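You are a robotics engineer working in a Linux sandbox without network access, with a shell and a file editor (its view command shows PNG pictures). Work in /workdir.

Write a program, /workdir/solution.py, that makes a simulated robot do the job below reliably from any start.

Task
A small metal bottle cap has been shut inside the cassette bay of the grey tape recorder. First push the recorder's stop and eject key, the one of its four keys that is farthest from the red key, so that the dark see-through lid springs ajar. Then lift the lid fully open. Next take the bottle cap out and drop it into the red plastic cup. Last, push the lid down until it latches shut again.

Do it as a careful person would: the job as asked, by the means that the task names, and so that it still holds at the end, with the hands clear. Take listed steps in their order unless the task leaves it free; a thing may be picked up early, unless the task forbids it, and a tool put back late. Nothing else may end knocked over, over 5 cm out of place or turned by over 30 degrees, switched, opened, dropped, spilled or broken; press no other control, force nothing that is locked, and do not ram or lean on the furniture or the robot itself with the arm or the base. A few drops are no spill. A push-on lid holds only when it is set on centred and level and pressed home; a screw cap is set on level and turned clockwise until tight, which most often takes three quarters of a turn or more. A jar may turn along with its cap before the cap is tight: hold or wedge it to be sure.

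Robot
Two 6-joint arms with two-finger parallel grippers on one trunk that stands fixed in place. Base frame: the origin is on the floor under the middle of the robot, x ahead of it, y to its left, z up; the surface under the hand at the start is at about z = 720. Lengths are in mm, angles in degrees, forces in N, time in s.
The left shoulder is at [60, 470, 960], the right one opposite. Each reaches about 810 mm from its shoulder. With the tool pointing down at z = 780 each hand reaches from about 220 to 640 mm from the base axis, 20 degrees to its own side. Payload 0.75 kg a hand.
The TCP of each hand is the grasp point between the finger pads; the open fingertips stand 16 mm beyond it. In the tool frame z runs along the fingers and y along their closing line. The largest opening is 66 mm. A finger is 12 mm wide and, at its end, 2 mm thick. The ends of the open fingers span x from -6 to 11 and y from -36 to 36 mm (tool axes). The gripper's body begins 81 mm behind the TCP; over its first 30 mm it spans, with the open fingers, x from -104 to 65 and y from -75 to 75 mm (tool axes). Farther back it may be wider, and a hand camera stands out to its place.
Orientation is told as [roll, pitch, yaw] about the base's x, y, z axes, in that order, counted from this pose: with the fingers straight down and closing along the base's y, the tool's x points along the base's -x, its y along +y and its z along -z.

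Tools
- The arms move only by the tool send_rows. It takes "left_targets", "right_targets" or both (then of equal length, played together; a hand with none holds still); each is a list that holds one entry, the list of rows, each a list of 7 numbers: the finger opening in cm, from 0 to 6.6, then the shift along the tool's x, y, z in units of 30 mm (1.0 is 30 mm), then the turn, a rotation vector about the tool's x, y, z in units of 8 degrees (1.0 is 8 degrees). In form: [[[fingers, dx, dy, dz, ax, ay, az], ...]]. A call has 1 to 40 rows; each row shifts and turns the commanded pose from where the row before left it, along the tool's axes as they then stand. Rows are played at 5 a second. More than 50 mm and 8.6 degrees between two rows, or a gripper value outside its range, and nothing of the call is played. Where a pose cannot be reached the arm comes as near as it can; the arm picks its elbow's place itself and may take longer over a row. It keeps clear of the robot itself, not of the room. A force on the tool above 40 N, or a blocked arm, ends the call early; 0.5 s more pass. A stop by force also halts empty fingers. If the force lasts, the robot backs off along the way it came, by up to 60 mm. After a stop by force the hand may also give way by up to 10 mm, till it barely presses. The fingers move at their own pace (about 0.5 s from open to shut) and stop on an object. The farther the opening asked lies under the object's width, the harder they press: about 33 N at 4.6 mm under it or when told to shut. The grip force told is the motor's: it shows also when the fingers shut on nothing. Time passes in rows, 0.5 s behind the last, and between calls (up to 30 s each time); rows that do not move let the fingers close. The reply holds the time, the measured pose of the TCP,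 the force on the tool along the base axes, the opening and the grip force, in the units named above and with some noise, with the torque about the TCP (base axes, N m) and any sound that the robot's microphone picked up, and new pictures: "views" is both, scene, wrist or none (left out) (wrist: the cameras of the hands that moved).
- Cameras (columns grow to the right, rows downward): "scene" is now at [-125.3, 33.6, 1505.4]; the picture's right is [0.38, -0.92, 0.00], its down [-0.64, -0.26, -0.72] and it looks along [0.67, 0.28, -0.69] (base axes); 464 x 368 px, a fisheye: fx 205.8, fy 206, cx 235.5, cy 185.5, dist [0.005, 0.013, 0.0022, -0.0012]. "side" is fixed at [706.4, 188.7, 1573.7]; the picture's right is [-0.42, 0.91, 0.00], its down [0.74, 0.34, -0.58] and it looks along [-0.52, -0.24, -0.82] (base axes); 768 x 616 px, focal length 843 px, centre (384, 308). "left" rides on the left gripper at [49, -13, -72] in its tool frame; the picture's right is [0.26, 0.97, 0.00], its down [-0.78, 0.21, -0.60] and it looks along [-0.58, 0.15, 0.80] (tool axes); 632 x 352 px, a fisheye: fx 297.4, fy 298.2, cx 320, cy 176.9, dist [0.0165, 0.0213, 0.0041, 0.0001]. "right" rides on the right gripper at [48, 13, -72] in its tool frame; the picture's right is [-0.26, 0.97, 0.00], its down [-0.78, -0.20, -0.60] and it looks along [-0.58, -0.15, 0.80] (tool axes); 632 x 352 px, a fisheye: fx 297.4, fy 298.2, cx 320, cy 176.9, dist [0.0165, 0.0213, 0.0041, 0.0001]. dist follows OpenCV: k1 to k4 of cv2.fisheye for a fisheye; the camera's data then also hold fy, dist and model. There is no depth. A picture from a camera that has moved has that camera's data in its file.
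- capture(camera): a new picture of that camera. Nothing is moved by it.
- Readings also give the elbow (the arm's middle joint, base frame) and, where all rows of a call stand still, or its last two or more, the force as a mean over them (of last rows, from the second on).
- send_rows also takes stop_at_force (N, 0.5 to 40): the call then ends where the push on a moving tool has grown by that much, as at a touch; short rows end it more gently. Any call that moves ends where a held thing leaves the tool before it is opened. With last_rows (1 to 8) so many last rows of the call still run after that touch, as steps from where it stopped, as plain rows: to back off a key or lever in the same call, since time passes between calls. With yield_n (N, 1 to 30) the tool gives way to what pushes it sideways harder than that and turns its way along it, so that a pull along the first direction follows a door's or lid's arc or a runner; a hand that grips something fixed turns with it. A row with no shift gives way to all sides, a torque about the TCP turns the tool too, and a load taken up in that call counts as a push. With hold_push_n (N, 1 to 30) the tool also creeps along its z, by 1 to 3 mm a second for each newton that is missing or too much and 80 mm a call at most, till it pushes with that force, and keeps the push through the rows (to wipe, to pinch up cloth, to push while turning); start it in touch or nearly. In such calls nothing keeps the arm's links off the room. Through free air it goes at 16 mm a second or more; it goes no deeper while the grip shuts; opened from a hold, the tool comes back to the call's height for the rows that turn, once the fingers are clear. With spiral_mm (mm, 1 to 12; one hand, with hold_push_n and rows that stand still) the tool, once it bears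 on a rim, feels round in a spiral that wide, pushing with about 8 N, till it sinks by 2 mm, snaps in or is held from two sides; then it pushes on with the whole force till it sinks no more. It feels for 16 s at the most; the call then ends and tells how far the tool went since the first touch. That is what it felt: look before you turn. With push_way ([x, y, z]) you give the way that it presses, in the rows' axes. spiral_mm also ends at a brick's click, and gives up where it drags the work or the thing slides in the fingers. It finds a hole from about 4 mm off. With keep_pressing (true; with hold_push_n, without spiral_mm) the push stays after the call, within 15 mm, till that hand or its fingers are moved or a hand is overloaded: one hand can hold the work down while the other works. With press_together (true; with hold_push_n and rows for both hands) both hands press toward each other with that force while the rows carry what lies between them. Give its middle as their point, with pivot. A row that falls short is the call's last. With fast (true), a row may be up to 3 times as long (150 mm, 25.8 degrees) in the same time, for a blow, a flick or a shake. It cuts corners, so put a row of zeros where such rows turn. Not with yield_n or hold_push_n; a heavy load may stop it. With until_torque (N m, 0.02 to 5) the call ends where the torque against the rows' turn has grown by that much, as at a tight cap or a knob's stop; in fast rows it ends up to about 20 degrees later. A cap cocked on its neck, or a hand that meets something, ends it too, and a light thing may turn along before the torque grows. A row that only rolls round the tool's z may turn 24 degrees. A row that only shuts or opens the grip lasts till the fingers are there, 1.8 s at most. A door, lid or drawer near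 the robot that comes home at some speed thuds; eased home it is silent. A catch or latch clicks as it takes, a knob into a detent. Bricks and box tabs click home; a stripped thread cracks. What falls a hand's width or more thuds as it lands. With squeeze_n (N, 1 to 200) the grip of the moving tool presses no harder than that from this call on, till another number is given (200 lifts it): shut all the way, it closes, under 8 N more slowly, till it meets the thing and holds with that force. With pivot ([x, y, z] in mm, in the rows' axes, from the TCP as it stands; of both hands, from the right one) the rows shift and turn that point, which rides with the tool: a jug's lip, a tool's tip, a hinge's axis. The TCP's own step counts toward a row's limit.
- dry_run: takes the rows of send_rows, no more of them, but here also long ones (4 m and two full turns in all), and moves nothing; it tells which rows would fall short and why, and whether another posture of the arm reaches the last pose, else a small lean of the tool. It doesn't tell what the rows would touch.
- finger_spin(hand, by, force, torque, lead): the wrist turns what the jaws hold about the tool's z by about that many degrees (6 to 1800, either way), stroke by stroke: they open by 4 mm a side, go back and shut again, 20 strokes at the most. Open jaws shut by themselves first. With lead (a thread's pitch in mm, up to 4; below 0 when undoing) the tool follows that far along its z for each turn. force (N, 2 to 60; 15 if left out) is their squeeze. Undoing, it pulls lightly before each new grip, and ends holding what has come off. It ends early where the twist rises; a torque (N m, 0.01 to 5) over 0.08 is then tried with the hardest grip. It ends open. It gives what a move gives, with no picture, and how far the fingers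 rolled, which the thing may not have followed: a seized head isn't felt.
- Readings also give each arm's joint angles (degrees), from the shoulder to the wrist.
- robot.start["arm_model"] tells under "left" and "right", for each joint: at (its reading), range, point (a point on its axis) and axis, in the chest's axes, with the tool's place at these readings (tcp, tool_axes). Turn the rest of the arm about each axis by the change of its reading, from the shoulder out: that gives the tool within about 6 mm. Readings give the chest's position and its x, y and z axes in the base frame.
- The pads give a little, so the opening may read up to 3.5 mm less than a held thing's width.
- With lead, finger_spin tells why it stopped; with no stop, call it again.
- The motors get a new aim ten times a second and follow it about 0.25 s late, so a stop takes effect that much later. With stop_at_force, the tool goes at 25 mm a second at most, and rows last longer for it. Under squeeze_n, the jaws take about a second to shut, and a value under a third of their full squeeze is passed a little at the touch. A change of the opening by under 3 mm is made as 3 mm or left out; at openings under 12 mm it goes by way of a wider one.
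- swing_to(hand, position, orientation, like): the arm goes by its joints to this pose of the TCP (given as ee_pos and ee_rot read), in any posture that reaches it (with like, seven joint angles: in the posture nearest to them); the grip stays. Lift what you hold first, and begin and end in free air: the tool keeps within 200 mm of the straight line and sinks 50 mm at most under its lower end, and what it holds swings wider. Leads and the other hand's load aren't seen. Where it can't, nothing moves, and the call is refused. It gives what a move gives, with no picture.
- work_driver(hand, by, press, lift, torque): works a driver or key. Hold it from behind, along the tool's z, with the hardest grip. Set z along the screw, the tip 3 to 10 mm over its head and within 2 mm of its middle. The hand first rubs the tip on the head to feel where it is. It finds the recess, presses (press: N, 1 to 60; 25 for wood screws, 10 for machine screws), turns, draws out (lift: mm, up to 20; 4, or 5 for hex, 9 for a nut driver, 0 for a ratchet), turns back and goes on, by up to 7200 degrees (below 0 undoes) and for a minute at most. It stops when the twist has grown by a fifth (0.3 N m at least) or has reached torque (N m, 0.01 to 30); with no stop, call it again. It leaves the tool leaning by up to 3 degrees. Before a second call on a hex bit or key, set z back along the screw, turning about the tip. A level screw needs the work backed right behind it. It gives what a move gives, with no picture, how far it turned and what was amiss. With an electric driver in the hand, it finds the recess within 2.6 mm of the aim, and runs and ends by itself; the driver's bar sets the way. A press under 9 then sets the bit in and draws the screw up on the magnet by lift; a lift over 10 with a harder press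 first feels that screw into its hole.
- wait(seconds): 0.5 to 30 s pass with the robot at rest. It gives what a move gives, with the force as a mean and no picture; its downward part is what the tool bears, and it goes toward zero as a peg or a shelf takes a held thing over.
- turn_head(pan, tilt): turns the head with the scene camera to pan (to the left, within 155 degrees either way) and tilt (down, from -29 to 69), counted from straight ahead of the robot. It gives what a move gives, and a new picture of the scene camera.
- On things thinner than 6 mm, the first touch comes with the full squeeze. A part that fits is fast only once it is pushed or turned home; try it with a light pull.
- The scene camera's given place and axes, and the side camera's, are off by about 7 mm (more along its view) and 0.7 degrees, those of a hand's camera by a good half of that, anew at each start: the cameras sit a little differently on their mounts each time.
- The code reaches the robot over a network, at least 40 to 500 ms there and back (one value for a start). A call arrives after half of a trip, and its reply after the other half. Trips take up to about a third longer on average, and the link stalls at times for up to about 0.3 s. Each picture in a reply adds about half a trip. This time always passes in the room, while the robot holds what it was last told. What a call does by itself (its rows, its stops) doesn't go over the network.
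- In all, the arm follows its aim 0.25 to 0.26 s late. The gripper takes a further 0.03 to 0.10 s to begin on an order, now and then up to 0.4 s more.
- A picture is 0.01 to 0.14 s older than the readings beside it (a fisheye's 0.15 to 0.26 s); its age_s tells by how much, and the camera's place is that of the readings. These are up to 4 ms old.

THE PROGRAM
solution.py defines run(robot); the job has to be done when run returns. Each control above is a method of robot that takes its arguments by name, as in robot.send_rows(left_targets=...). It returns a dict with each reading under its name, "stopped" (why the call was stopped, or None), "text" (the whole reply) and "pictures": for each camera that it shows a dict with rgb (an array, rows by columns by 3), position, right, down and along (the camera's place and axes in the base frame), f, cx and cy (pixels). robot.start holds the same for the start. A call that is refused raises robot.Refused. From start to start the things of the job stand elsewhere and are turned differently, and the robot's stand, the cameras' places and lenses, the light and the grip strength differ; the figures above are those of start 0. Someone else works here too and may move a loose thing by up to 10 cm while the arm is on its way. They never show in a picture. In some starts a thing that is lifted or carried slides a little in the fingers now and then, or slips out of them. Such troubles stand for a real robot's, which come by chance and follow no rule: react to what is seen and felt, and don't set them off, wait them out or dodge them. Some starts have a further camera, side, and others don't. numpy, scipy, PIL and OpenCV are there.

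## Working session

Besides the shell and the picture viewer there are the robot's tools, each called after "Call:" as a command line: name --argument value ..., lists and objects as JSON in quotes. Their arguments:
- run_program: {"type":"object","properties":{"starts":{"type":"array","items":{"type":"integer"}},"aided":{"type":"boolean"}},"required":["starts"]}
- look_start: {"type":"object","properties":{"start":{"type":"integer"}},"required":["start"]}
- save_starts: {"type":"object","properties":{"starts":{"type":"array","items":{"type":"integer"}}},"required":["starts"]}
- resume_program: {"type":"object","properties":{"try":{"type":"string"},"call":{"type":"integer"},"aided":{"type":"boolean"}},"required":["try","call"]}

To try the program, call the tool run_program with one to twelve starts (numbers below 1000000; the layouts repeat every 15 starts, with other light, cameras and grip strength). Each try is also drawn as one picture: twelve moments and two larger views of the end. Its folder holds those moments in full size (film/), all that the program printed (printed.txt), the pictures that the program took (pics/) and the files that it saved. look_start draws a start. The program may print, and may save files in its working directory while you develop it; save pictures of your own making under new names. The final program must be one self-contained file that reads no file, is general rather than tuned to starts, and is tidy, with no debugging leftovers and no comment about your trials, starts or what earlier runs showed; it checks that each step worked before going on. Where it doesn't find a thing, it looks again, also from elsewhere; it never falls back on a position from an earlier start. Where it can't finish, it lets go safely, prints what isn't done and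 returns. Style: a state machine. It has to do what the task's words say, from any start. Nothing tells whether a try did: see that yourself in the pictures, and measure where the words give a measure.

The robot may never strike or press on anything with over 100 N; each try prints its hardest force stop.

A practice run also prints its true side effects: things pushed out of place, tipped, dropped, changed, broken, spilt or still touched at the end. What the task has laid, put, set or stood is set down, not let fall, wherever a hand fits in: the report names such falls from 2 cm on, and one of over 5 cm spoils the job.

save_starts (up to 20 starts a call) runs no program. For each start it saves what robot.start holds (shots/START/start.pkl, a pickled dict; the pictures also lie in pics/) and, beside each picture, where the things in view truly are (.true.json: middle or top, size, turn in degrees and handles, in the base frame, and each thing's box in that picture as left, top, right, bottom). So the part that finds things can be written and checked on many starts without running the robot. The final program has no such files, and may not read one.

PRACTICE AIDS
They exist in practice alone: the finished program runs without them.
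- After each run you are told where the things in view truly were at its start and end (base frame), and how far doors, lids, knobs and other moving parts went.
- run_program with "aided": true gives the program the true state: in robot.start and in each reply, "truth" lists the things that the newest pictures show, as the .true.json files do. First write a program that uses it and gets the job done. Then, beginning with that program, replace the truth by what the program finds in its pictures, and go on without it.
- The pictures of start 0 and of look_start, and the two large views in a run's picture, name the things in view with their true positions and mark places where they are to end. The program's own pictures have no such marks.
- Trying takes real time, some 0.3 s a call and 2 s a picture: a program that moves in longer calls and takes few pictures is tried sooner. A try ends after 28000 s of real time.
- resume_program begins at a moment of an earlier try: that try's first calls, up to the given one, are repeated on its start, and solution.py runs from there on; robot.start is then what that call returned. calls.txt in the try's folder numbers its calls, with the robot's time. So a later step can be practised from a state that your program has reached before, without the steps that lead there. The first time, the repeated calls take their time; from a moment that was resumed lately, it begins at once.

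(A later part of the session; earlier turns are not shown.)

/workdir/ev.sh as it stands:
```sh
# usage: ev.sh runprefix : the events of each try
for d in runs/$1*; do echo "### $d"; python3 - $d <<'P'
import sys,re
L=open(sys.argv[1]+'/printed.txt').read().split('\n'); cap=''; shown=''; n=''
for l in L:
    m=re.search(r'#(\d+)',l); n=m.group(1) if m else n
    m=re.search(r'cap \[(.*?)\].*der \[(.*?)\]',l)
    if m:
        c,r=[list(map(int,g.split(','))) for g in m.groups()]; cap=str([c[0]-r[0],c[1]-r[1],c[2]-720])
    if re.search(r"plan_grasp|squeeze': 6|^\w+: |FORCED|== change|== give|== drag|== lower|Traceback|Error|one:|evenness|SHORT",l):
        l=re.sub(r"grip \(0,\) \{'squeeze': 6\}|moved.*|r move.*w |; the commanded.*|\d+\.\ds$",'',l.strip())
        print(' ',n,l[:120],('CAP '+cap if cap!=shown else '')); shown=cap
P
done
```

Call:
run_program --starts '[3,7,14,6]' --aided true

```text
start 3: the program ran to its end; ended at 416 s after 160 calls; force stops 0; side effects: none; picture: runs/023_start3/film.png
truly, at the start (base frame, mm): tape stop and eject button middle [582.0, -79.0, 777.0], slid to -0.0 (shut 0.0, open 4.0); cassette lid middle [516.0, -130.0, 775.0], turned to -0.0 degrees (shut 0.0, open 100.0); plastic cup middle [435.0, 133.0, 770.0], turned -88.0 degrees; lid middle [370.0, 220.0, 930.0], turned 90.0 degrees; water bottle middle [370.0, 220.0, 826.0], turned 90.0 degrees; recorder plug middle [360.0, -10.0, 754.0], turned 90.0 degrees; tape recorder middle [490.0, -130.0, 746.0], turned 90.0 degrees; recorder cord middle [476.0, 2.0, 733.0]; tape play button middle [582.0, -147.0, 777.0], slid to -0.0 (shut 0.0, open 4.0); tape record button middle [582.0, -181.0, 777.0], slid to -0.0 (shut 0.0, open 4.0); tape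 rewind button middle [582.0, -113.0, 777.0], slid to -0.0 (shut 0.0, open 4.0); headphones middle [516.0, -385.0, 758.0], turned -90.0 degrees; flight case plug middle [360.0, -500.0, 754.0], turned 90.0 degrees; record cleaning mat middle [650.0, 135.0, 721.0], turned 90.0 degrees
truly, at the end (base frame, mm): tape stop and eject button middle [582.0, -78.0, 777.0], slid to -0.0 (shut 0.0, open 4.0); cassette lid middle [517.0, -129.0, 775.0], turned to -0.0 degrees (shut 0.0, open 100.0); bottle cap middle [438.0, 130.0, 727.0], turned 143.0 degrees; plastic cup middle [435.0, 133.0, 770.0], turned -88.0 degrees; lid middle [370.0, 220.0, 930.0], turned 90.0 degrees; tape play button middle [582.0, -146.0, 777.0], slid to -0.0 (shut 0.0, open 4.0); tape rewind button middle [582.0, -112.0, 777.0], slid to -0.0 (shut 0.0, open 4.0); tape record button middle [582.0, -180.0, 777.0], slid to -0.0 (shut 0.0, open 4.0); tape recorder middle [490.0, -129.0, 746.0], turned 90.0 degrees; recorder plug middle [360.0, -10.0, 754.0], turned 90.0 degrees; recorder cord middle [476.0, 3.0, 733.0]; water bottle middle [370.0, 220.0, 826.0], turned 90.0 degrees; headphones middle [516.0, -385.0, 758.0], turned -90.0 degrees; cassette middle [740.0, -110.0, 725.0], turned 81.0 degrees; cassette middle [715.0, -250.0, 725.0], turned 107.0 degrees; record cleaning mat middle [650.0, 135.0, 721.0], turned 90.0 degrees
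truly, parts that move: tape stop and eject button slides from 0 (shut) to 4 (open) mm: -0 at the start, -0 to 4 on the way, -0 at the end; cassette lid turns from 0 (shut) to 100 (open) degrees: -0 at the start, -0 to 100 on the way, -0 at the end; tape play button slides from 0 (shut) to 4 (open) mm: -0 at the start, -0 to -0 on the way, -0 at the end; tape record button slides from 0 (shut) to 4 (open) mm: -0 at the start, -0 to -0 on the way, -0 at the end; tape rewind button slides from 0 (shut) to 4 (open) mm: -0 at the start, -0 to -0 on the way, -0 at the end
                                                                                                                                                                                                                                                                                                                                                                                                                                                                                                                                                                                                                                                                                                                                                                                                                                                                                                                                                                                                                                                                                                                                                                                                                                                                                                                                                                                                                                                                                                                                                                                                                                                                                                                                                                                                                                                                                                  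                                                                                                                                                                                                                                                                                                                                                                                                          
change_hands find_recorder find_cup press_key open_lid find_cap plan_pick take_cap back_off find_recorder find_cap plan_pick take_cap back_off find_recorder find_cap plan_pick change_hands find_cap plan_pick take_cap back_off find_cap change_hands find_recorder close_lid finish

start 7: the program ran to its end; ended at 433 s after 138 calls; force stops 0; side effects: none; picture: runs/023_start7/film.png
truly, at the start (base frame, mm): tape stop and eject button middle [532.0, -129.0, 777.0], slid to -0.0 (shut 0.0, open 4.0); cassette lid middle [466.0, -180.0, 775.0], turned to -0.0 degrees (shut 0.0, open 100.0); plastic cup middle [299.0, 54.0, 770.0], turned 1.0 degrees; lid middle [320.0, 170.0, 930.0], turned 90.0 degrees; water bottle middle [320.0, 170.0, 826.0], turned 90.0 degrees; recorder plug middle [310.0, -60.0, 754.0], turned 90.0 degrees; recorder cord middle [426.0, -48.0, 733.0]; tape record button middle [532.0, -231.0, 777.0], slid to -0.0 (shut 0.0, open 4.0); tape recorder middle [440.0, -180.0, 746.0], turned 90.0 degrees; tape play button middle [532.0, -197.0, 777.0], slid to -0.0 (shut 0.0, open 4.0); headphones middle [466.0, -435.0, 758.0], turned -90.0 degrees; tape rewind button middle [532.0, -163.0, 777.0], slid to -0.0 (shut 0.0, open 4.0); record cleaning mat middle [600.0, 85.0, 721.0], turned 90.0 degrees; flight case plug middle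 [310.0, -550.0, 754.0], turned 90.0 degrees; cassette middle [665.0, -300.0, 725.0], turned 107.0 degrees
truly, at the end (base frame, mm): tape stop and eject button middle [532.0, -129.0, 777.0], slid to -0.0 (shut 0.0, open 4.0); cassette lid middle [466.0, -180.0, 775.0], turned to -0.0 degrees (shut 0.0, open 100.0); plastic cup middle [299.0, 54.0, 770.0], turned 1.0 degrees; tape rewind button middle [532.0, -163.0, 777.0], slid to -0.0 (shut 0.0, open 4.0); tape play button middle [532.0, -197.0, 777.0], slid to -0.0 (shut 0.0, open 4.0); tape record button middle [532.0, -231.0, 777.0], slid to -0.0 (shut 0.0, open 4.0); tape recorder middle [440.0, -180.0, 746.0], turned 90.0 degrees; lid middle [320.0, 170.0, 930.0], turned 90.0 degrees; recorder plug middle [310.0, -60.0, 754.0], turned 90.0 degrees; recorder cord middle [426.0, -48.0, 733.0]; headphones middle [466.0, -435.0, 758.0], turned -90.0 degrees; water bottle middle [320.0, 170.0, 826.0], turned 90.0 degrees; cassette middle [690.0, -160.0, 725.0], turned 81.0 degrees; cassette middle [665.0, -300.0, 725.0], turned 107.0 degrees; record cleaning mat middle [600.0, 85.0, 721.0], turned 90.0 degrees; sponge middle [680.0, -450.0, 736.0]
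truly, parts that move: tape stop and eject button slides from 0 (shut) to 4 (open) mm: -0 at the start, -0 to 4 on the way, -0 at the end; cassette lid turns from 0 (shut) to 100 (open) degrees: -0 at the start, -0 to 100 on the way, -0 at the end; tape record button slides from 0 (shut) to 4 (open) mm: -0 at the start, -0 to -0 on the way, -0 at the end; tape play button slides from 0 (shut) to 4 (open) mm: -0 at the start, -0 to -0 on the way, -0 at the end; tape rewind button slides from 0 (shut) to 4 (open) mm: -0 at the start, -0 to -0 on the way, -0 at the end
                                                                                                                                                                                                                                                                                                                                                                                                                                                                                                                                                                                                                                                                                                                                                                                                                                                                                                                                                                                                                                                                                                                                                                                                                                                                                                                                                                                                                                                                                                                                                                                                                                                                                                                                                                                                                                                                                                  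                                                                                                                                                                                                                                                                                                                                                                                                                                                       
change_hands find_recorder find_cup press_key open_lid find_cap plan_pick take_cap back_off find_recorder find_cap plan_pick take_cap back_off find_recorder find_cap plan_pick take_cap back_off find_recorder find_cap close_lid finish

start 14: the program ran to its end; ended at 1065 s after 297 calls; force stops 1, the hardest at 44 N; side effects: none; picture: runs/023_start14/film.png
truly, at the start (base frame, mm): tape stop and eject button middle [582.0, -129.0, 777.0], slid to -0.0 (shut 0.0, open 4.0); cassette lid middle [516.0, -180.0, 775.0], turned to -0.0 degrees (shut 0.0, open 100.0); plastic cup middle [352.0, 54.0, 770.0], turned -110.0 degrees; lid middle [370.0, 170.0, 930.0], turned 90.0 degrees; water bottle middle [370.0, 170.0, 826.0], turned 90.0 degrees; recorder plug middle [360.0, -60.0, 754.0], turned 90.0 degrees; recorder cord middle [476.0, -48.0, 733.0]; headphones middle [516.0, -435.0, 758.0], turned -90.0 degrees; tape record button middle [582.0, -231.0, 777.0], slid to -0.0 (shut 0.0, open 4.0); tape recorder middle [490.0, -180.0, 746.0], turned 90.0 degrees; tape play button middle [582.0, -197.0, 777.0], slid to -0.0 (shut 0.0, open 4.0); tape rewind button middle [582.0, -163.0, 777.0], slid to -0.0 (shut 0.0, open 4.0); flight case plug middle [360.0, -550.0, 754.0], turned 90.0 degrees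; record cleaning mat middle [650.0, 85.0, 721.0], turned 90.0 degrees; flight case cord middle [478.0, -617.0, 735.0]
truly, at the end (base frame, mm): tape stop and eject button middle [582.0, -129.0, 777.0], slid to -0.0 (shut 0.0, open 4.0); cassette lid middle [461.0, -180.0, 820.0], turned to 100.0 degrees (shut 0.0, open 100.0); bottle cap middle [396.0, 99.0, 723.0], turned -45.0 degrees; plastic cup middle [352.0, 54.0, 770.0], turned -110.0 degrees; lid middle [370.0, 169.0, 930.0], turned 89.0 degrees; water bottle middle [370.0, 169.0, 826.0], turned 89.0 degrees; recorder plug middle [360.0, -60.0, 754.0], turned 90.0 degrees; recorder cord middle [475.0, -48.0, 733.0]; record cleaning mat middle [650.0, 85.0, 721.0], turned 90.0 degrees; headphones middle [516.0, -435.0, 758.0], turned -90.0 degrees; tape recorder middle [490.0, -180.0, 746.0], turned 90.0 degrees; tape rewind button middle [582.0, -163.0, 777.0], slid to -0.0 (shut 0.0, open 4.0); flight case plug middle [360.0, -550.0, 754.0], turned 90.0 degrees; tape play button middle [582.0, -197.0, 777.0], slid to -0.0 (shut 0.0, open 4.0); tape record button middle [582.0, -231.0, 777.0], slid to -0.0 (shut 0.0, open 4.0)
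truly, parts that move: tape stop and eject button slides from 0 (shut) to 4 (open) mm: -0 at the start, -0 to 3.4 on the way, -0 at the end; cassette lid turns from 0 (shut) to 100 (open) degrees: -0 at the start, -0 to 100 on the way, 100 at the end; tape record button slides from 0 (shut) to 4 (open) mm: -0 at the start, -0 to -0 on the way, -0 at the end; tape play button slides from 0 (shut) to 4 (open) mm: -0 at the start, -0 to -0 on the way, -0 at the end; tape rewind button slides from 0 (shut) to 4 (open) mm: -0 at the start, -0 to -0 on the way, -0 at the end
                                                                                                                                                                                                                                                                                                                                                                                                                                                                                                                                                                                                                                                                                                                                                                                                                                                                                                                                                                                                                                                                                                                                                                                                                                                                                                                                                                                                                                                                                                                                                                                                                                                                                                                                                                                                                                                                                               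                                                                               
change_hands find_recorder find_cup press_key open_lid find_cap plan_pick take_cap back_off find_recorder find_cap plan_pick change_hands find_cap plan_pick take_cap back_off find_cap plan_pick take_cap back_off find_cap plan_pick drag_cap back_off find_cap plan_pick take_cap back_off find_cap plan_pick drag_cap back_off find_cap plan_pick take_cap back_off find_cap plan_pick drag_cap back_off find_cap plan_pick take_cap back_off find_cap plan_pick drag_cap back_off find_cap plan_pick drag_cap back_off find_cap plan_pick take_cap back_off find_cap plan_pick drag_cap back_off give_up finish

start 6: the program ran to its end; ended at 665 s after 261 calls; force stops 0; side effects: none; picture: runs/023_start6/film.png
truly, at the start (base frame, mm): tape stop and eject button middle [582.0, -79.0, 777.0], slid to -0.0 (shut 0.0, open 4.0); cassette lid middle [516.0, -130.0, 775.0], turned to -0.0 degrees (shut 0.0, open 100.0); plastic cup middle [347.0, 119.0, 770.0], turned 109.0 degrees; lid middle [370.0, 220.0, 930.0], turned 90.0 degrees; tape record button middle [582.0, -181.0, 777.0], slid to -0.0 (shut 0.0, open 4.0); headphones middle [516.0, -385.0, 758.0], turned -90.0 degrees; water bottle middle [370.0, 220.0, 826.0], turned 90.0 degrees; tape recorder middle [490.0, -130.0, 746.0], turned 90.0 degrees; tape play button middle [582.0, -147.0, 777.0], slid to -0.0 (shut 0.0, open 4.0); tape rewind button middle [582.0, -113.0, 777.0], slid to -0.0 (shut 0.0, open 4.0); recorder plug middle [360.0, -10.0, 754.0], turned 90.0 degrees; flight case plug middle [360.0, -500.0, 754.0], turned 90.0 degrees; recorder cord middle [476.0, 2.0, 733.0]; cassette middle [715.0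, -250.0, 725.0], turned 107.0 degrees; flight case cord middle [478.0, -567.0, 735.0]; sponge middle [730.0, -400.0, 736.0]
truly, at the end (base frame, mm): tape stop and eject button middle [582.0, -79.0, 777.0], slid to -0.0 (shut 0.0, open 4.0); cassette lid middle [516.0, -130.0, 775.0], turned to -0.0 degrees (shut 0.0, open 100.0); bottle cap middle [342.0, 115.0, 727.0], turned 83.0 degrees; plastic cup middle [347.0, 119.0, 770.0], turned 109.0 degrees; lid middle [370.0, 220.0, 930.0], turned 90.0 degrees; tape play button middle [582.0, -147.0, 777.0], slid to -0.0 (shut 0.0, open 4.0); tape rewind button middle [582.0, -113.0, 777.0], slid to -0.0 (shut 0.0, open 4.0); tape record button middle [582.0, -181.0, 777.0], slid to -0.0 (shut 0.0, open 4.0); tape recorder middle [490.0, -130.0, 746.0], turned 90.0 degrees; recorder plug middle [360.0, -10.0, 754.0], turned 90.0 degrees; recorder cord middle [475.0, 3.0, 733.0]; water bottle middle [370.0, 220.0, 826.0], turned 90.0 degrees; headphones middle [516.0, -385.0, 758.0], turned -90.0 degrees; cassette middle [740.0, -110.0, 725.0], turned 81.0 degrees; cassette middle [715.0, -250.0, 725.0], turned 107.0 degrees; record cleaning mat middle [650.0, 135.0, 721.0], turned 90.0 degrees
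truly, parts that move: tape stop and eject button slides from 0 (shut) to 4 (open) mm: -0 at the start, -0 to 4 on the way, -0 at the end; cassette lid turns from 0 (shut) to 100 (open) degrees: -0 at the start, -0 to 100 on the way, -0 at the end; tape record button slides from 0 (shut) to 4 (open) mm: -0 at the start, -0 to -0 on the way, -0 at the end; tape play button slides from 0 (shut) to 4 (open) mm: -0 at the start, -0 to -0 on the way, -0 at the end; tape rewind button slides from 0 (shut) to 4 (open) mm: -0 at the start, -0 to -0 on the way, -0 at the end
                                                                                                                                                                                                                                                                                                                                                                                                                                                                                                                                                                                                                                                                                                                                                                                                                                                                                                                                                                                                                                                                                                                                                                                                                                                                                                                                                                                                                                                                                                                                                                                                                                                                                                                                                                                                                                                                                                  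                                                                                                                                                                                                                                                                                 
change_hands find_recorder find_cup press_key open_lid open_lid find_cap plan_pick take_cap back_off find_recorder find_cap plan_pick take_cap back_off find_recorder find_cap plan_pick change_hands find_cap plan_pick take_cap back_off find_cap plan_pick take_cap back_off find_cap plan_pick take_cap back_off find_cap plan_pick take_cap drop_cap check_cup change_hands find_recorder close_lid finish
```

```bash
cd /workdir && ls && wc -l src/*.py dev.py && cat build.sh && sh ev.sh 023 2>&1 | tail -80
```

```text
__pycache__
build.sh
cam.py
clear.py
dev.py
e1.py
e2.py
e3.py
e4.py
e5.py
e6.py
ev.sh
exp1.py
exp2.py
exp3.py
final.py
fit.py
from.sh
kin.py
lib.py
mkset.py
mont.py
pics
runs
shots
show.py
solution.py
src
src_v1
start0
summ.py
t1.py
t10.py
t11.py
t12.py
t13.py
t14.py
t15.py
t16.py
t17.py
t18.py
t19.py
t2.py
t20.py
t21.py
t22.py
t23.py
t24.py
t25.py
t26.py
t27.py
t28.py
t29.py
t3.py
t30.py
t31.py
t32.py
t33.py
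t34.pkl
t34.py
t35.py
t36.py
t37.py
t38.py
t39.py
t4.py
t40.py
t41.py
t42.py
t43.py
t44.py
t45.py
t46.py
t47.py
t5.py
t6.py
t7.py
t8.py
t9.py
v
views.pkl
views2.pkl
xarm.py
xlib.py
    5 src/0_head.py
   62 src/a_geom.py
   98 src/b_pic.py
  187 src/c_fit.py
  158 src/d_arm.py
  381 src/e_world.py
  192 src/f_plan.py
  417 src/g_job.py
   86 dev.py
 1586 total
cd /workdir; cat src/*.py > final.py; if [ "$1" = dev ]; then cat final.py dev.py > solution.py; else cp final.py solution.py; fi; python3 -m py_compile solution.py
  257 drag_cap: the cap is not where it was 
  265 plan_grasp l [-94.2 275.5 -52. ] lid 100 (-35, 15, -0.9)  
  265 plan_grasp l [-94.2 275.5 -52. ] lid 20 (-35, 15, -0.9)  
  278 #278  w 40.9 F 4.6  
  279 take_cap: the fingers missed the cap 
  287 plan_grasp l [-94.6 277.1 -52. ] lid 100 (-35, 15, -0.8)  CAP [-94, 279, 3]
  287 plan_grasp l [-94.6 277.1 -52. ] lid 20 (-35, 15, -0.8)  
  287 plan_grasp drag (Grasp(lean=-30, yaw=10, room=np.float64(0.2664304159051518)), 6, array([18,  9,  0]))  
  287 == drag_cap 
  291 drag_cap: the cap is not where it was 
  294 == give_up 
  297 Not done: the cap is not in the cup and the lid is not latched. 
### runs/023_start3
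   == change_hands 
  39 plan_grasp r [ 17.6  -0.4 -18. ] lid 101 (30, 130, 1.2)  CAP [18, 0, 37]
  61 #61  w 29.3 F 5.5  
  65 FORCED DROP at [-32.  187.7 160.8] 8/14 
  65 drop_cap: the cap has left the fingers 
  79 plan_grasp r [ -6.8 118.8 -52. ] lid 100 (35, -5, -0.6)  CAP [-7, 119, 3]
  79 plan_grasp r [ -6.8 118.8 -52. ] lid 20 (25, 0, -0.9)  
  92 #92  w 27.4 F 6.8  
  96 FORCED DROP at [-58.1 230.1 109.5] 2/7 
  96 drop_cap: the cap has left the fingers 
  107 == change_hands CAP [-46, 180, 3]
  117 plan_grasp l [-47.4 179.3 -52. ] lid 101 (5, 105, 3.0)  
  130 #130  w 29.6 F 5.6  
  134 FORCED DROP at [-67.1 251.2 122.4] 5/10 
  134 drop_cap: the cap has left the fingers 
  143 cup evenness -0.03 [432.5 126.5 719.4] CAP [-52, 259, 7]
  143 == change_hands 
  160 Done: the cap is in the cup and the lid is latched. 
### runs/023_start6
   == change_hands 
  53 plan_grasp r [ 17.9  -0.1 -18. ] lid 100 (35, 125, 1.0)  CAP [18, 0, 37]
  66 #66  w 29.1 F 7.9  
  70 FORCED DROP at [-46.1  99.8 144.3] 5/15 
  70 drop_cap: the cap has left the fingers 
  79 plan_grasp r [ 32.1  -3.5 -18. ] lid 101 (-10, 175, -0.2)  CAP [31, -1, 37]
  92 #92  w 29.6 F 4.0  
  96 FORCED DROP at [-134.9  208.7  184.7] 10/15 
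  96 drop_cap: the cap has left the fingers 
  107 == change_hands CAP [8, 163, 8]
  119 cup evenness 0.56 [355.1 117.7 718.1] 
  121 cup evenness 0.60 [355.1 116.9 718.1] 
  133 plan_grasp l [ 10.5 164.1 -52. ] lid 100 (15, -45, 6.0)  
  146 #146  w 27.7 F 8.0  
  150 FORCED DROP at [-42.9 179.4  95.9] 2/14 
  150 drop_cap: the cap has left the fingers 
  157 plan_grasp l [ -5.4 159.4 -52. ] lid 100 (15, -5, 4.9)  CAP [-3, 162, 8]
  164 take_cap: something is in the way of the fingers 
  174 cup evenness 0.67 [356.7 115.  718.1] 
  176 cup evenness 0.74 [357.3 114.6 718.1] 
  188 plan_grasp l [ -1. 163. -52.] lid 100 (10, -55, 6.0)  
  201 #201  w 28.1 F 5.4  CAP [-3, 159, 7]
  202 #202 t512 l move [488.3  33.5 757.1] err [-1.7  0.  -1.1] w 8.2  stopped in row 4 (left hand): the held thing left the t 
  202 take_cap: the cap has left the fingers 
  213 cup evenness 0.60 [356.2 115.5 718.1] CAP [5, 155, 6]
  215 cup evenness 0.66 [357.7 116.5 718.1] 
  219 plan_grasp l [  4.4 153.6 -52. ] lid 100 (15, -45, 6.0)  
  232 #232  w 29.4 F 5.2  CAP [6, 152, 3]
  244 cup evenness -0.17 [351.4 115.4 718.1] CAP [-148, 245, 7]
  244 == change_hands 
  261 Done: the cap is in the cup and the lid is latched. 
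### runs/023_start7
   == change_hands 
  39 plan_grasp r [ 17.6  -1.9 -18. ] lid 101 (30, 130, 1.2)  CAP [18, 0, 37]
  58 #58  w 29.8 F 3.5  
  62 FORCED DROP at [-22.9  82.8 150.9] 4/15 
  62 drop_cap: the cap has left the fingers 
  71 plan_grasp r [ 31.3  29.6 -18. ] lid 101 (10, -175, 3.4)  CAP [34, 31, 37]
  84 #84  w 29.8 F 5.3  
  88 FORCED DROP at [-117.7  214.3  133.4] 6/11 
  88 drop_cap: the cap has left the fingers 
  100 plan_grasp r [-40.4 170.8 -52. ] lid 101 (10, 130, 1.7)  CAP [-41, 172, 3]
  100 plan_grasp r [-40.4 170.8 -52. ] lid 20 (10, 130, 1.7)  
  114 #114  w 29.4 F 5.3  
  118 FORCED DROP at [-143.5  232.3  135.8] 5/6 
  118 drop_cap: the cap has left the fingers 
  129 cup evenness -0.09 [299.6  52.4 718.9] CAP [-141, 243, 7]
  138 Done: the cap is in the cup and the lid is latched. 
```

```bash
cd /workdir && cat src/g_job.py
```

```text
# ---------------------------------------------------------------- the job

class Retry(Exception):
    """A step did not go as it should; the hand backs off and the scene is looked at anew."""


class Job:
    """The state machine: each state is a method that returns the next one."""
    PARKED = np.array([330, -330, 1090])
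    RECORDER_SURVEYS = [(380, -130), (330, 0), (380, -300), (480, -130), (260, -200), (400, -450)]
    WORK_AREA = np.array([390.0, 80.0, 0.0])
    SPIRAL = [heading(azimuth) * radius for radius, step in ((0, 360), (130, 60), (270, 45)) for azimuth in range(0, 360, step)]
    ANY_LID = [0, 12, 30, 50, 70, 85, 99]
    LATCHED, LOWERED, NEARLY_OPEN, FULLY_OPEN = 4.5, 20.0, 94.0, 99.8
    TAB_OPENING, CAP_OPENING = 62.0, 42.0
    VISITS = 8

    def __init__(self, robot):
        self.robot, self.arm, self.idle = robot, Arm(robot, "left"), Arm(robot, "right")
        self.world = World(robot, self.arm)
        self.cap = self.grasp = self.drag = self.taken_at = None
        self.lid_opened = self.lid_in_way = False
        self.carrying = self.cap_out = self.cap_in_cup = self.cap_given_up = False
        self.misses, self.failed_hands = [], []

    # ---- moves and looks that the states share

    def check_move(self, done):
        if self.carrying:
            self.cap, self.carrying = self.world.hand().place, self.arm.holding
            if not self.carrying:
                raise Retry("the cap has left the fingers")
        if not done:
            raise Retry("a move was stopped")

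    def go(self, *poses, **options):
        self.check_move(self.arm.move(*map(self.world.told_pose, poses), **options))

    def travel(self, pose):
        self.check_move(self.arm.follow(plan_route(self.world, pose), hold=2))

    def rise(self, height):
        """Lift the hand to a height above the table, straight up until it is clear of the recorder."""
        world = self.world
        lift = world.table + 110 - world.hand().place[2]
        if lift > 0:
            self.go(world.hand().shifted(UP * lift), step=12, free=False, hold=0)
        if world.hand().place[2] < world.table + height:
            self.travel(raised(world, world.hand(), height))

    def watch(self, lid_angles=None):
        self.world.capture()
        if not (self.world.track_lid(lid_angles, 4) if lid_angles else self.world.track()):
            raise Retry("the recorder is not where it was")

    def approach(self, target, distances):
        """Come toward a target in stages, correcting the aim from a picture at each."""
        for distance in distances:
            self.go(target(distance), step=np.clip(distance / 5, 3, 20), hold=2)
            self.watch()

    def press(self, pose, depths):
        """Press straight down, a little harder each time, until something clicks."""
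        for depth in depths:
            self.go(pose.shifted(UP * -depth), step=3, free=False)
            if "click" in self.arm.heard:
                return

    def look_down(self, place, height, radius):
        """Take a picture of the table around a place; False if the camera cannot be brought there."""
        pose = plan_view(self.world, np.r_[place[:2], self.world.table], height, radius)
        if pose:
            self.travel(pose)
            self.world.capture()
            self.world.track()
            self.world.note_bottle()
        return bool(pose)

    def look_into_bay(self):
        self.travel(self.world.frame() * hand_at([20, -25, 130], 15, 100, 110))
        self.watch(self.ANY_LID)

    def look_into_cup(self):
        """Whether the cap is seen in the cup."""
        for height in (250, 290):
            if self.look_down(self.world.cup, height, 55):
                if not self.world.note_cup():
                    raise Retry("the cup is not where it was")
                if self.world.cup_evenness() < 0.5:
                    return True
        return False

    def spot_cap(self, hints):
        """Whether the latest picture shows the cap; outside the bay, two pictures have to agree on it."""
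        feet = self.world.find_caps()
        for foot in feet:
            if self.world.in_bay(foot) or any(np.linalg.norm((foot - hint)[:2]) < 30 for hint in hints):
                self.cap, self.cap_out = foot, not self.world.in_bay(foot)
                return True
        hints.extend(feet)
        return any(self.look_down(foot, 260, 70) and self.spot_cap(hints) for foot in feet)

    def come_over_cap(self, heights):
        """Come down toward the cap in stages, correcting the aim from a picture at each; the pose that is aimed at."""
        world = self.world

        def pose(height):
            return self.grasp.pose(self.cap).shifted(UP * height - heading(self.arm.toward(self.cap)))

        self.travel(raised(world, pose(80), 170))
        self.go(pose(80), hold=0)
        for height in heights:
            self.go(pose(height), step=np.clip(height / 4, 3, 20), hold=2, free=height > 10)
            if world.hand().place[2] - pose(height).place[2] > 5:
                raise Retry("something is in the way of the fingers")
            world.capture()
            recorder_seen = world.track()
            foot = world.find_cap_again(self.cap, 5 + height / 3)
            if foot is not None:
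                self.cap = foot
            elif height > 20 and not recorder_seen:
                raise Retry("the cap is not where it was")
        return pose(0)

    def touch_down(self, aim):
        """Lower the hand past a pose until it stays behind; the last pose that it was sent to."""
        for depth in np.arange(1.5, 12, 2.5):
            pose = aim.shifted(UP * -depth)
            self.go(pose, step=3, free=False, hold=2)
            if self.world.hand().place[2] - pose.place[2] > 2.8:
                break
        return pose

    def straddle_cap(self, aim):
        """Set the fingertips down on both sides of the cap, and set them anew while the picture shows them off."""
        world, yaw = self.world, self.grasp.yaw
        for tries_left in (2, 1, 0):
            self.touch_down(aim)
            world.capture()
            hand = world.hand()
            foot = world.find_cap_again(self.cap, 14, level=hand(Fingers.tips(self.arm.width))[:, 2].min() - 1)
            off = np.zeros(3) if foot is None else (self.grasp.pose(foot).place - hand.place) * [1, 1, 0]
            if not tries_left or (abs(off @ heading(yaw)) < 2 and abs(off @ heading(yaw + 90)) < 3.5):
                return
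            aim = aim.shifted(off)
            self.go(hand.shifted(UP * 5), aim.shifted(UP * 6), step=3, free=False)

    def at_lid(self, angle, radius, above, lean):
        point = Recorder.lid_pose(angle)([radius, 0, above])
        return self.world.frame() * hand_at(point, max(lean, 10 + 0.45 * angle))

    def push_lid(self, angle, latch):
        """Swing the lid down to an angle with the shut fingertips, and press it home if it is to latch."""
        world = self.world
        self.arm.opening = 66
        self.travel(world.frame() * hand_at([-70, -10, 190]))
        self.watch(self.ANY_LID)
        lean = easiest(world, range(10, 46, 5), lambda lean: [self.at_lid(0, 68, above, lean) for above in (0, 60)])
        self.arm.opening = 0
        behind = self.at_lid(world.lid, 68, 30, lean)
        self.go(behind.shifted(UP * 70), behind, step=12)
        self.go(*[self.at_lid(part, 68, 4, lean) for part in np.linspace(world.lid, angle, 20)], step=8, free=False)
        if latch:
            self.press(self.at_lid(0, 68, 4, lean), (0, 5, 10, 15, 20, 26))
        self.go(self.at_lid(0 if latch else angle, 68, 60, lean), step=10)
        self.arm.opening = 66
        self.go(world.frame() * hand_at([-10, 0, 130], 10), hold=3)
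        self.watch([0, 12, 30])

    def next_step(self):
        world = self.world
        if self.cap_in_cup or self.cap_given_up:
            step = self.close_lid if world.lid > self.LATCHED else self.finish
        elif world.cup is None:
            return self.find_cup
        elif self.carrying:
            return self.drop_cap
        elif self.lid_in_way:
            step = self.lower_lid
        elif self.cap_out or (self.lid_opened and world.lid > self.NEARLY_OPEN):
            return self.find_cap
        else:
            step = self.open_lid if world.lid > self.LATCHED else self.press_key
        return step if self.arm.side == "right" else self.change_hands

    def other_hand(self):
        """This hand finds no way to the cap: the other one is to try, till each has failed twice."""
        self.failed_hands.append(self.arm)
        self.cap_given_up = len(self.failed_hands) >= 4
        return self.next_step() if self.cap_given_up else self.change_hands

    # ---- states

    def change_hands(self):
        self.arm.opening = 66
        self.travel(hand_at(self.PARKED * self.arm.mirror))
        self.arm, self.idle = self.idle, self.arm
        self.world.use(self.arm)
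        for place in self.RECORDER_SURVEYS:
            self.arm.swing(hand_at([*place, 1030] * self.arm.mirror))
            self.arm.grip(66)
            if self.world.calibrate():
                break
        if self.arm.side == "right":
            return self.find_recorder
        self.look_down(self.world.frame()([0, 100, 0]), 350, 130)
        return self.next_step()

    def find_recorder(self):
        world = self.world
        for place in self.RECORDER_SURVEYS:
            self.travel(hand_at([*place, 1010]))
            world.capture()
            if world.search():
                self.go(world.frame() * hand_at([-70, -10, 190]), hold=2)
                self.watch(self.ANY_LID)
                return self.next_step()
        raise Retry("the recorder is not to be seen")

    def find_cup(self):
        for offset in self.SPIRAL:
            if self.look_down(self.WORK_AREA + offset, 430, 170) and self.world.note_cup():
                return self.next_step()
        raise Retry("the cup is not to be seen")

    def press_key(self):
        world = self.world
        self.travel(world.frame() * hand_at([-40, 10, 150], 10, 30, 15))
        self.watch()
        toward = self.arm.toward(world.frame()(Recorder.EJECT_KEY)) + 10

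        def pose(distance, lean):
            tip = world.frame()(Recorder.EJECT_KEY) + UP * (2 + distance)
            return hand_at(tip + heading(toward) * (4 - 0.5 * max(distance - 15, 0)), lean, toward, toward)

        lean = easiest(world, range(24, 49, 4), lambda lean: [pose(-10, lean), pose(15, lean)])
        self.approach(lambda distance: pose(distance, lean), [75])
        self.arm.grip(0)
        self.approach(lambda distance: pose(distance, lean), [40, 15])
        self.press(pose(0, lean), (5, 9, 13, 17))
        self.go(pose(15, lean), pose(75, lean), step=10)
        self.arm.opening = self.TAB_OPENING
        self.go(world.frame() * hand_at([-10, 0, 130], 10), hold=2)
        self.watch([0, 12])
        return self.next_step()

    def open_lid(self):
        """Pull the lid up by its tab; a pull that begins near the lid's stop is sure to reach it."""
        world, began_near_stop = self.world, self.world.lid > self.NEARLY_OPEN
        lean = easiest(world, range(10, 46, 5), lambda lean: [self.at_lid(12, 84, above, lean) for above in (6, 60)])

        def at_tab(distance, angle=None):
            return self.at_lid(world.lid if angle is None else angle, 84.2, 6.5 + distance, lean)

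        self.arm.opening = self.TAB_OPENING
        self.travel(at_tab(55).shifted(UP * 50 - heading(0) * 20))
        self.approach(at_tab, [55, 28, 12])
        self.go(at_tab(0), step=3)
        self.arm.grip(0, squeeze=8)
        try:
            if not 35 < self.arm.width < 45:
                raise Retry("the fingers missed the lid's tab")
            self.go(*[at_tab(0, angle) for angle in np.arange(104, world.lid, -4)[::-1]], step=8, free=False)
        finally:
            self.arm.grip(self.TAB_OPENING)
        self.go(at_tab(25, 100), at_tab(25, 100).shifted(UP * 55), step=10)
        self.look_into_bay()
        self.lid_opened = began_near_stop or world.lid > self.FULLY_OPEN
        return self.next_step()

    def find_cap(self):
        """Look for the cap in the bay, then where it was last, in the cup, and ever farther around."""
        world, hints = self.world, []
        self.arm.opening = 66
        if self.arm.side == "right" and not self.cap_out:
            self.look_into_bay()
            if self.spot_cap(hints):
                return self.plan_pick
        bay = world.frame()(np.mean(Recorder.BAY, axis=0))
        last = bay if self.cap is None else self.cap
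        for index, offset in enumerate(self.SPIRAL):
            if self.look_down(last + offset, 350, 130) and self.spot_cap(hints):
                return self.plan_pick
            if index == 0 and self.taken_at:
                self.cap_in_cup = self.look_into_cup()
                if self.cap_in_cup:
                    return self.next_step()
                if self.spot_cap(hints) or (self.look_down(bay, 280, 70) and self.spot_cap(hints)):
                    return self.plan_pick
        return self.other_hand()

    def plan_pick(self):
        """Choose the hand and the grasp; where there is too little room, make some first."""
        world, cap = self.world, self.cap
        nearer = min(self.arm, self.idle, key=lambda arm: np.linalg.norm(arm.shoulder - cap))
        if nearer is self.idle and nearer not in self.failed_hands:
            return self.change_hands
        misses = [grasp for foot, grasp in self.misses if np.linalg.norm(foot - cap) < 8]
        points, clutter = hand_points(self.CAP_OPENING, 30), world.clutter(cap)
        self.grasp = plan_grasp(world, cap, points, clutter, misses)
        room = self.grasp.room if self.grasp else -2
        if self.cap_out and room < 2 and world.lid > 2 * self.LOWERED:
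            freer = plan_grasp(world.with_lid(self.LOWERED), cap, points, clutter, misses)
            self.lid_in_way = bool(freer) and freer.room > room + 1
            if self.lid_in_way:
                return self.next_step()
        if room < len(misses) - 1 and not (self.drag and self.grasp):
            plan = plan_drag(world, cap, points, clutter, misses)
            if plan:
                self.grasp, self.drag = plan
                return self.drag_cap
        return self.take_cap if self.grasp else self.other_hand()

    def lower_lid(self):
        self.push_lid(self.LOWERED, latch=False)
        self.lid_in_way = False
        return self.next_step()

    def drag_cap(self):
        """Press the shut fingertips on the cap and draw it to where there is room."""
        self.misses.append((self.cap, self.grasp))
        self.arm.opening = 0
        pressed = self.touch_down(self.come_over_cap((45, 26, 13)).shifted(UP * CAP.height))
        self.go(pressed, *map(pressed.shifted, self.drag), step=3, free=False, hold=3)
        self.cap = self.cap + self.drag[-1]
        self.rise(170)
        return self.find_cap

    def take_cap(self):
        self.misses.append((self.cap, self.grasp))
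        self.arm.opening, self.drag = self.CAP_OPENING, None
        aim = self.come_over_cap((45, 26, 13, 6))
        self.straddle_cap(aim)
        self.arm.grip(0, squeeze=6)
        if not 24 < self.arm.width < 31:
            self.arm.grip(self.CAP_OPENING)
            raise Retry("the fingers missed the cap")
        self.carrying, self.taken_at = True, aim
        self.go(aim.shifted(UP * 20), step=5, free=False, hold=0)
        self.go(aim.shifted(UP * 80), step=15, hold=0)
        self.misses, self.failed_hands = [], []
        return self.next_step()

    def drop_cap(self):
        world = self.world
        release = plan_release(world)
        if not release:
            raise OutOfReach
        self.travel(release.shifted(UP * 55))
        for height in (20, 0):
            aim = world.cup
            world.capture()
            if not world.note_cup():
                raise Retry("the cup is not where it was")
            if np.linalg.norm(world.cup - aim) > 35:
                return self.drop_cap
            release = release.shifted(world.cup - aim)
            self.go(release.shifted(UP * height), step=8, hold=2)
        self.arm.grip(50)
        self.carrying = False
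        self.arm.opening = 66
        self.go(release.shifted(UP * 55), step=10)
        return self.check_cup

    def check_cup(self):
        self.cap_in_cup = self.look_into_cup()
        return self.next_step()

    def close_lid(self):
        self.push_lid(12, latch=True)
        return self.next_step()

    def back_off(self):
        if not self.carrying:
            self.arm.grip(max(self.arm.opening, 30))
        self.rise(260)
        self.arm.swing(self.arm.pose)
        if self.carrying:
            return self.next_step()
        self.arm.opening = 66
        return self.find_recorder if self.arm.side == "right" else self.next_step()

    def give_up(self):
        """Set a held cap down where it was taken, and open the fingers."""
        if self.carrying:
            self.travel(raised(self.world, self.taken_at.shifted(UP * 80), 170))
            self.go(self.taken_at.shifted(UP * 80), self.taken_at.shifted(UP * 5), step=8, free=False)
            self.carrying = False
        self.arm.grip(max(self.arm.opening, self.CAP_OPENING))
        return self.finish

    def finish(self):
        self.rise(260)
        return None

    def run(self):
        state, visits = self.change_hands, Counter()
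        while state:
            visits[state] += 1
            ending = visits[self.give_up] > 0
            if visits[state] > self.VISITS and not ending:
                state = self.give_up
                continue
            try:
                state = state()
            except (Retry, OutOfReach, self.robot.Refused) as trouble:
                print(f"{state.__name__}: {str(trouble) or 'out of reach'}")
                state = None if ending else self.back_off
        left = [text for text, done in (("the cap is not in the cup", self.cap_in_cup),
                                        ("the lid is not latched", self.world.lid <= self.LATCHED)) if not done]
        print("Not done: " + " and ".join(left) + "." if left else "Done: the cap is in the cup and the lid is latched.")


def run(robot):
    Job(robot).run()
```

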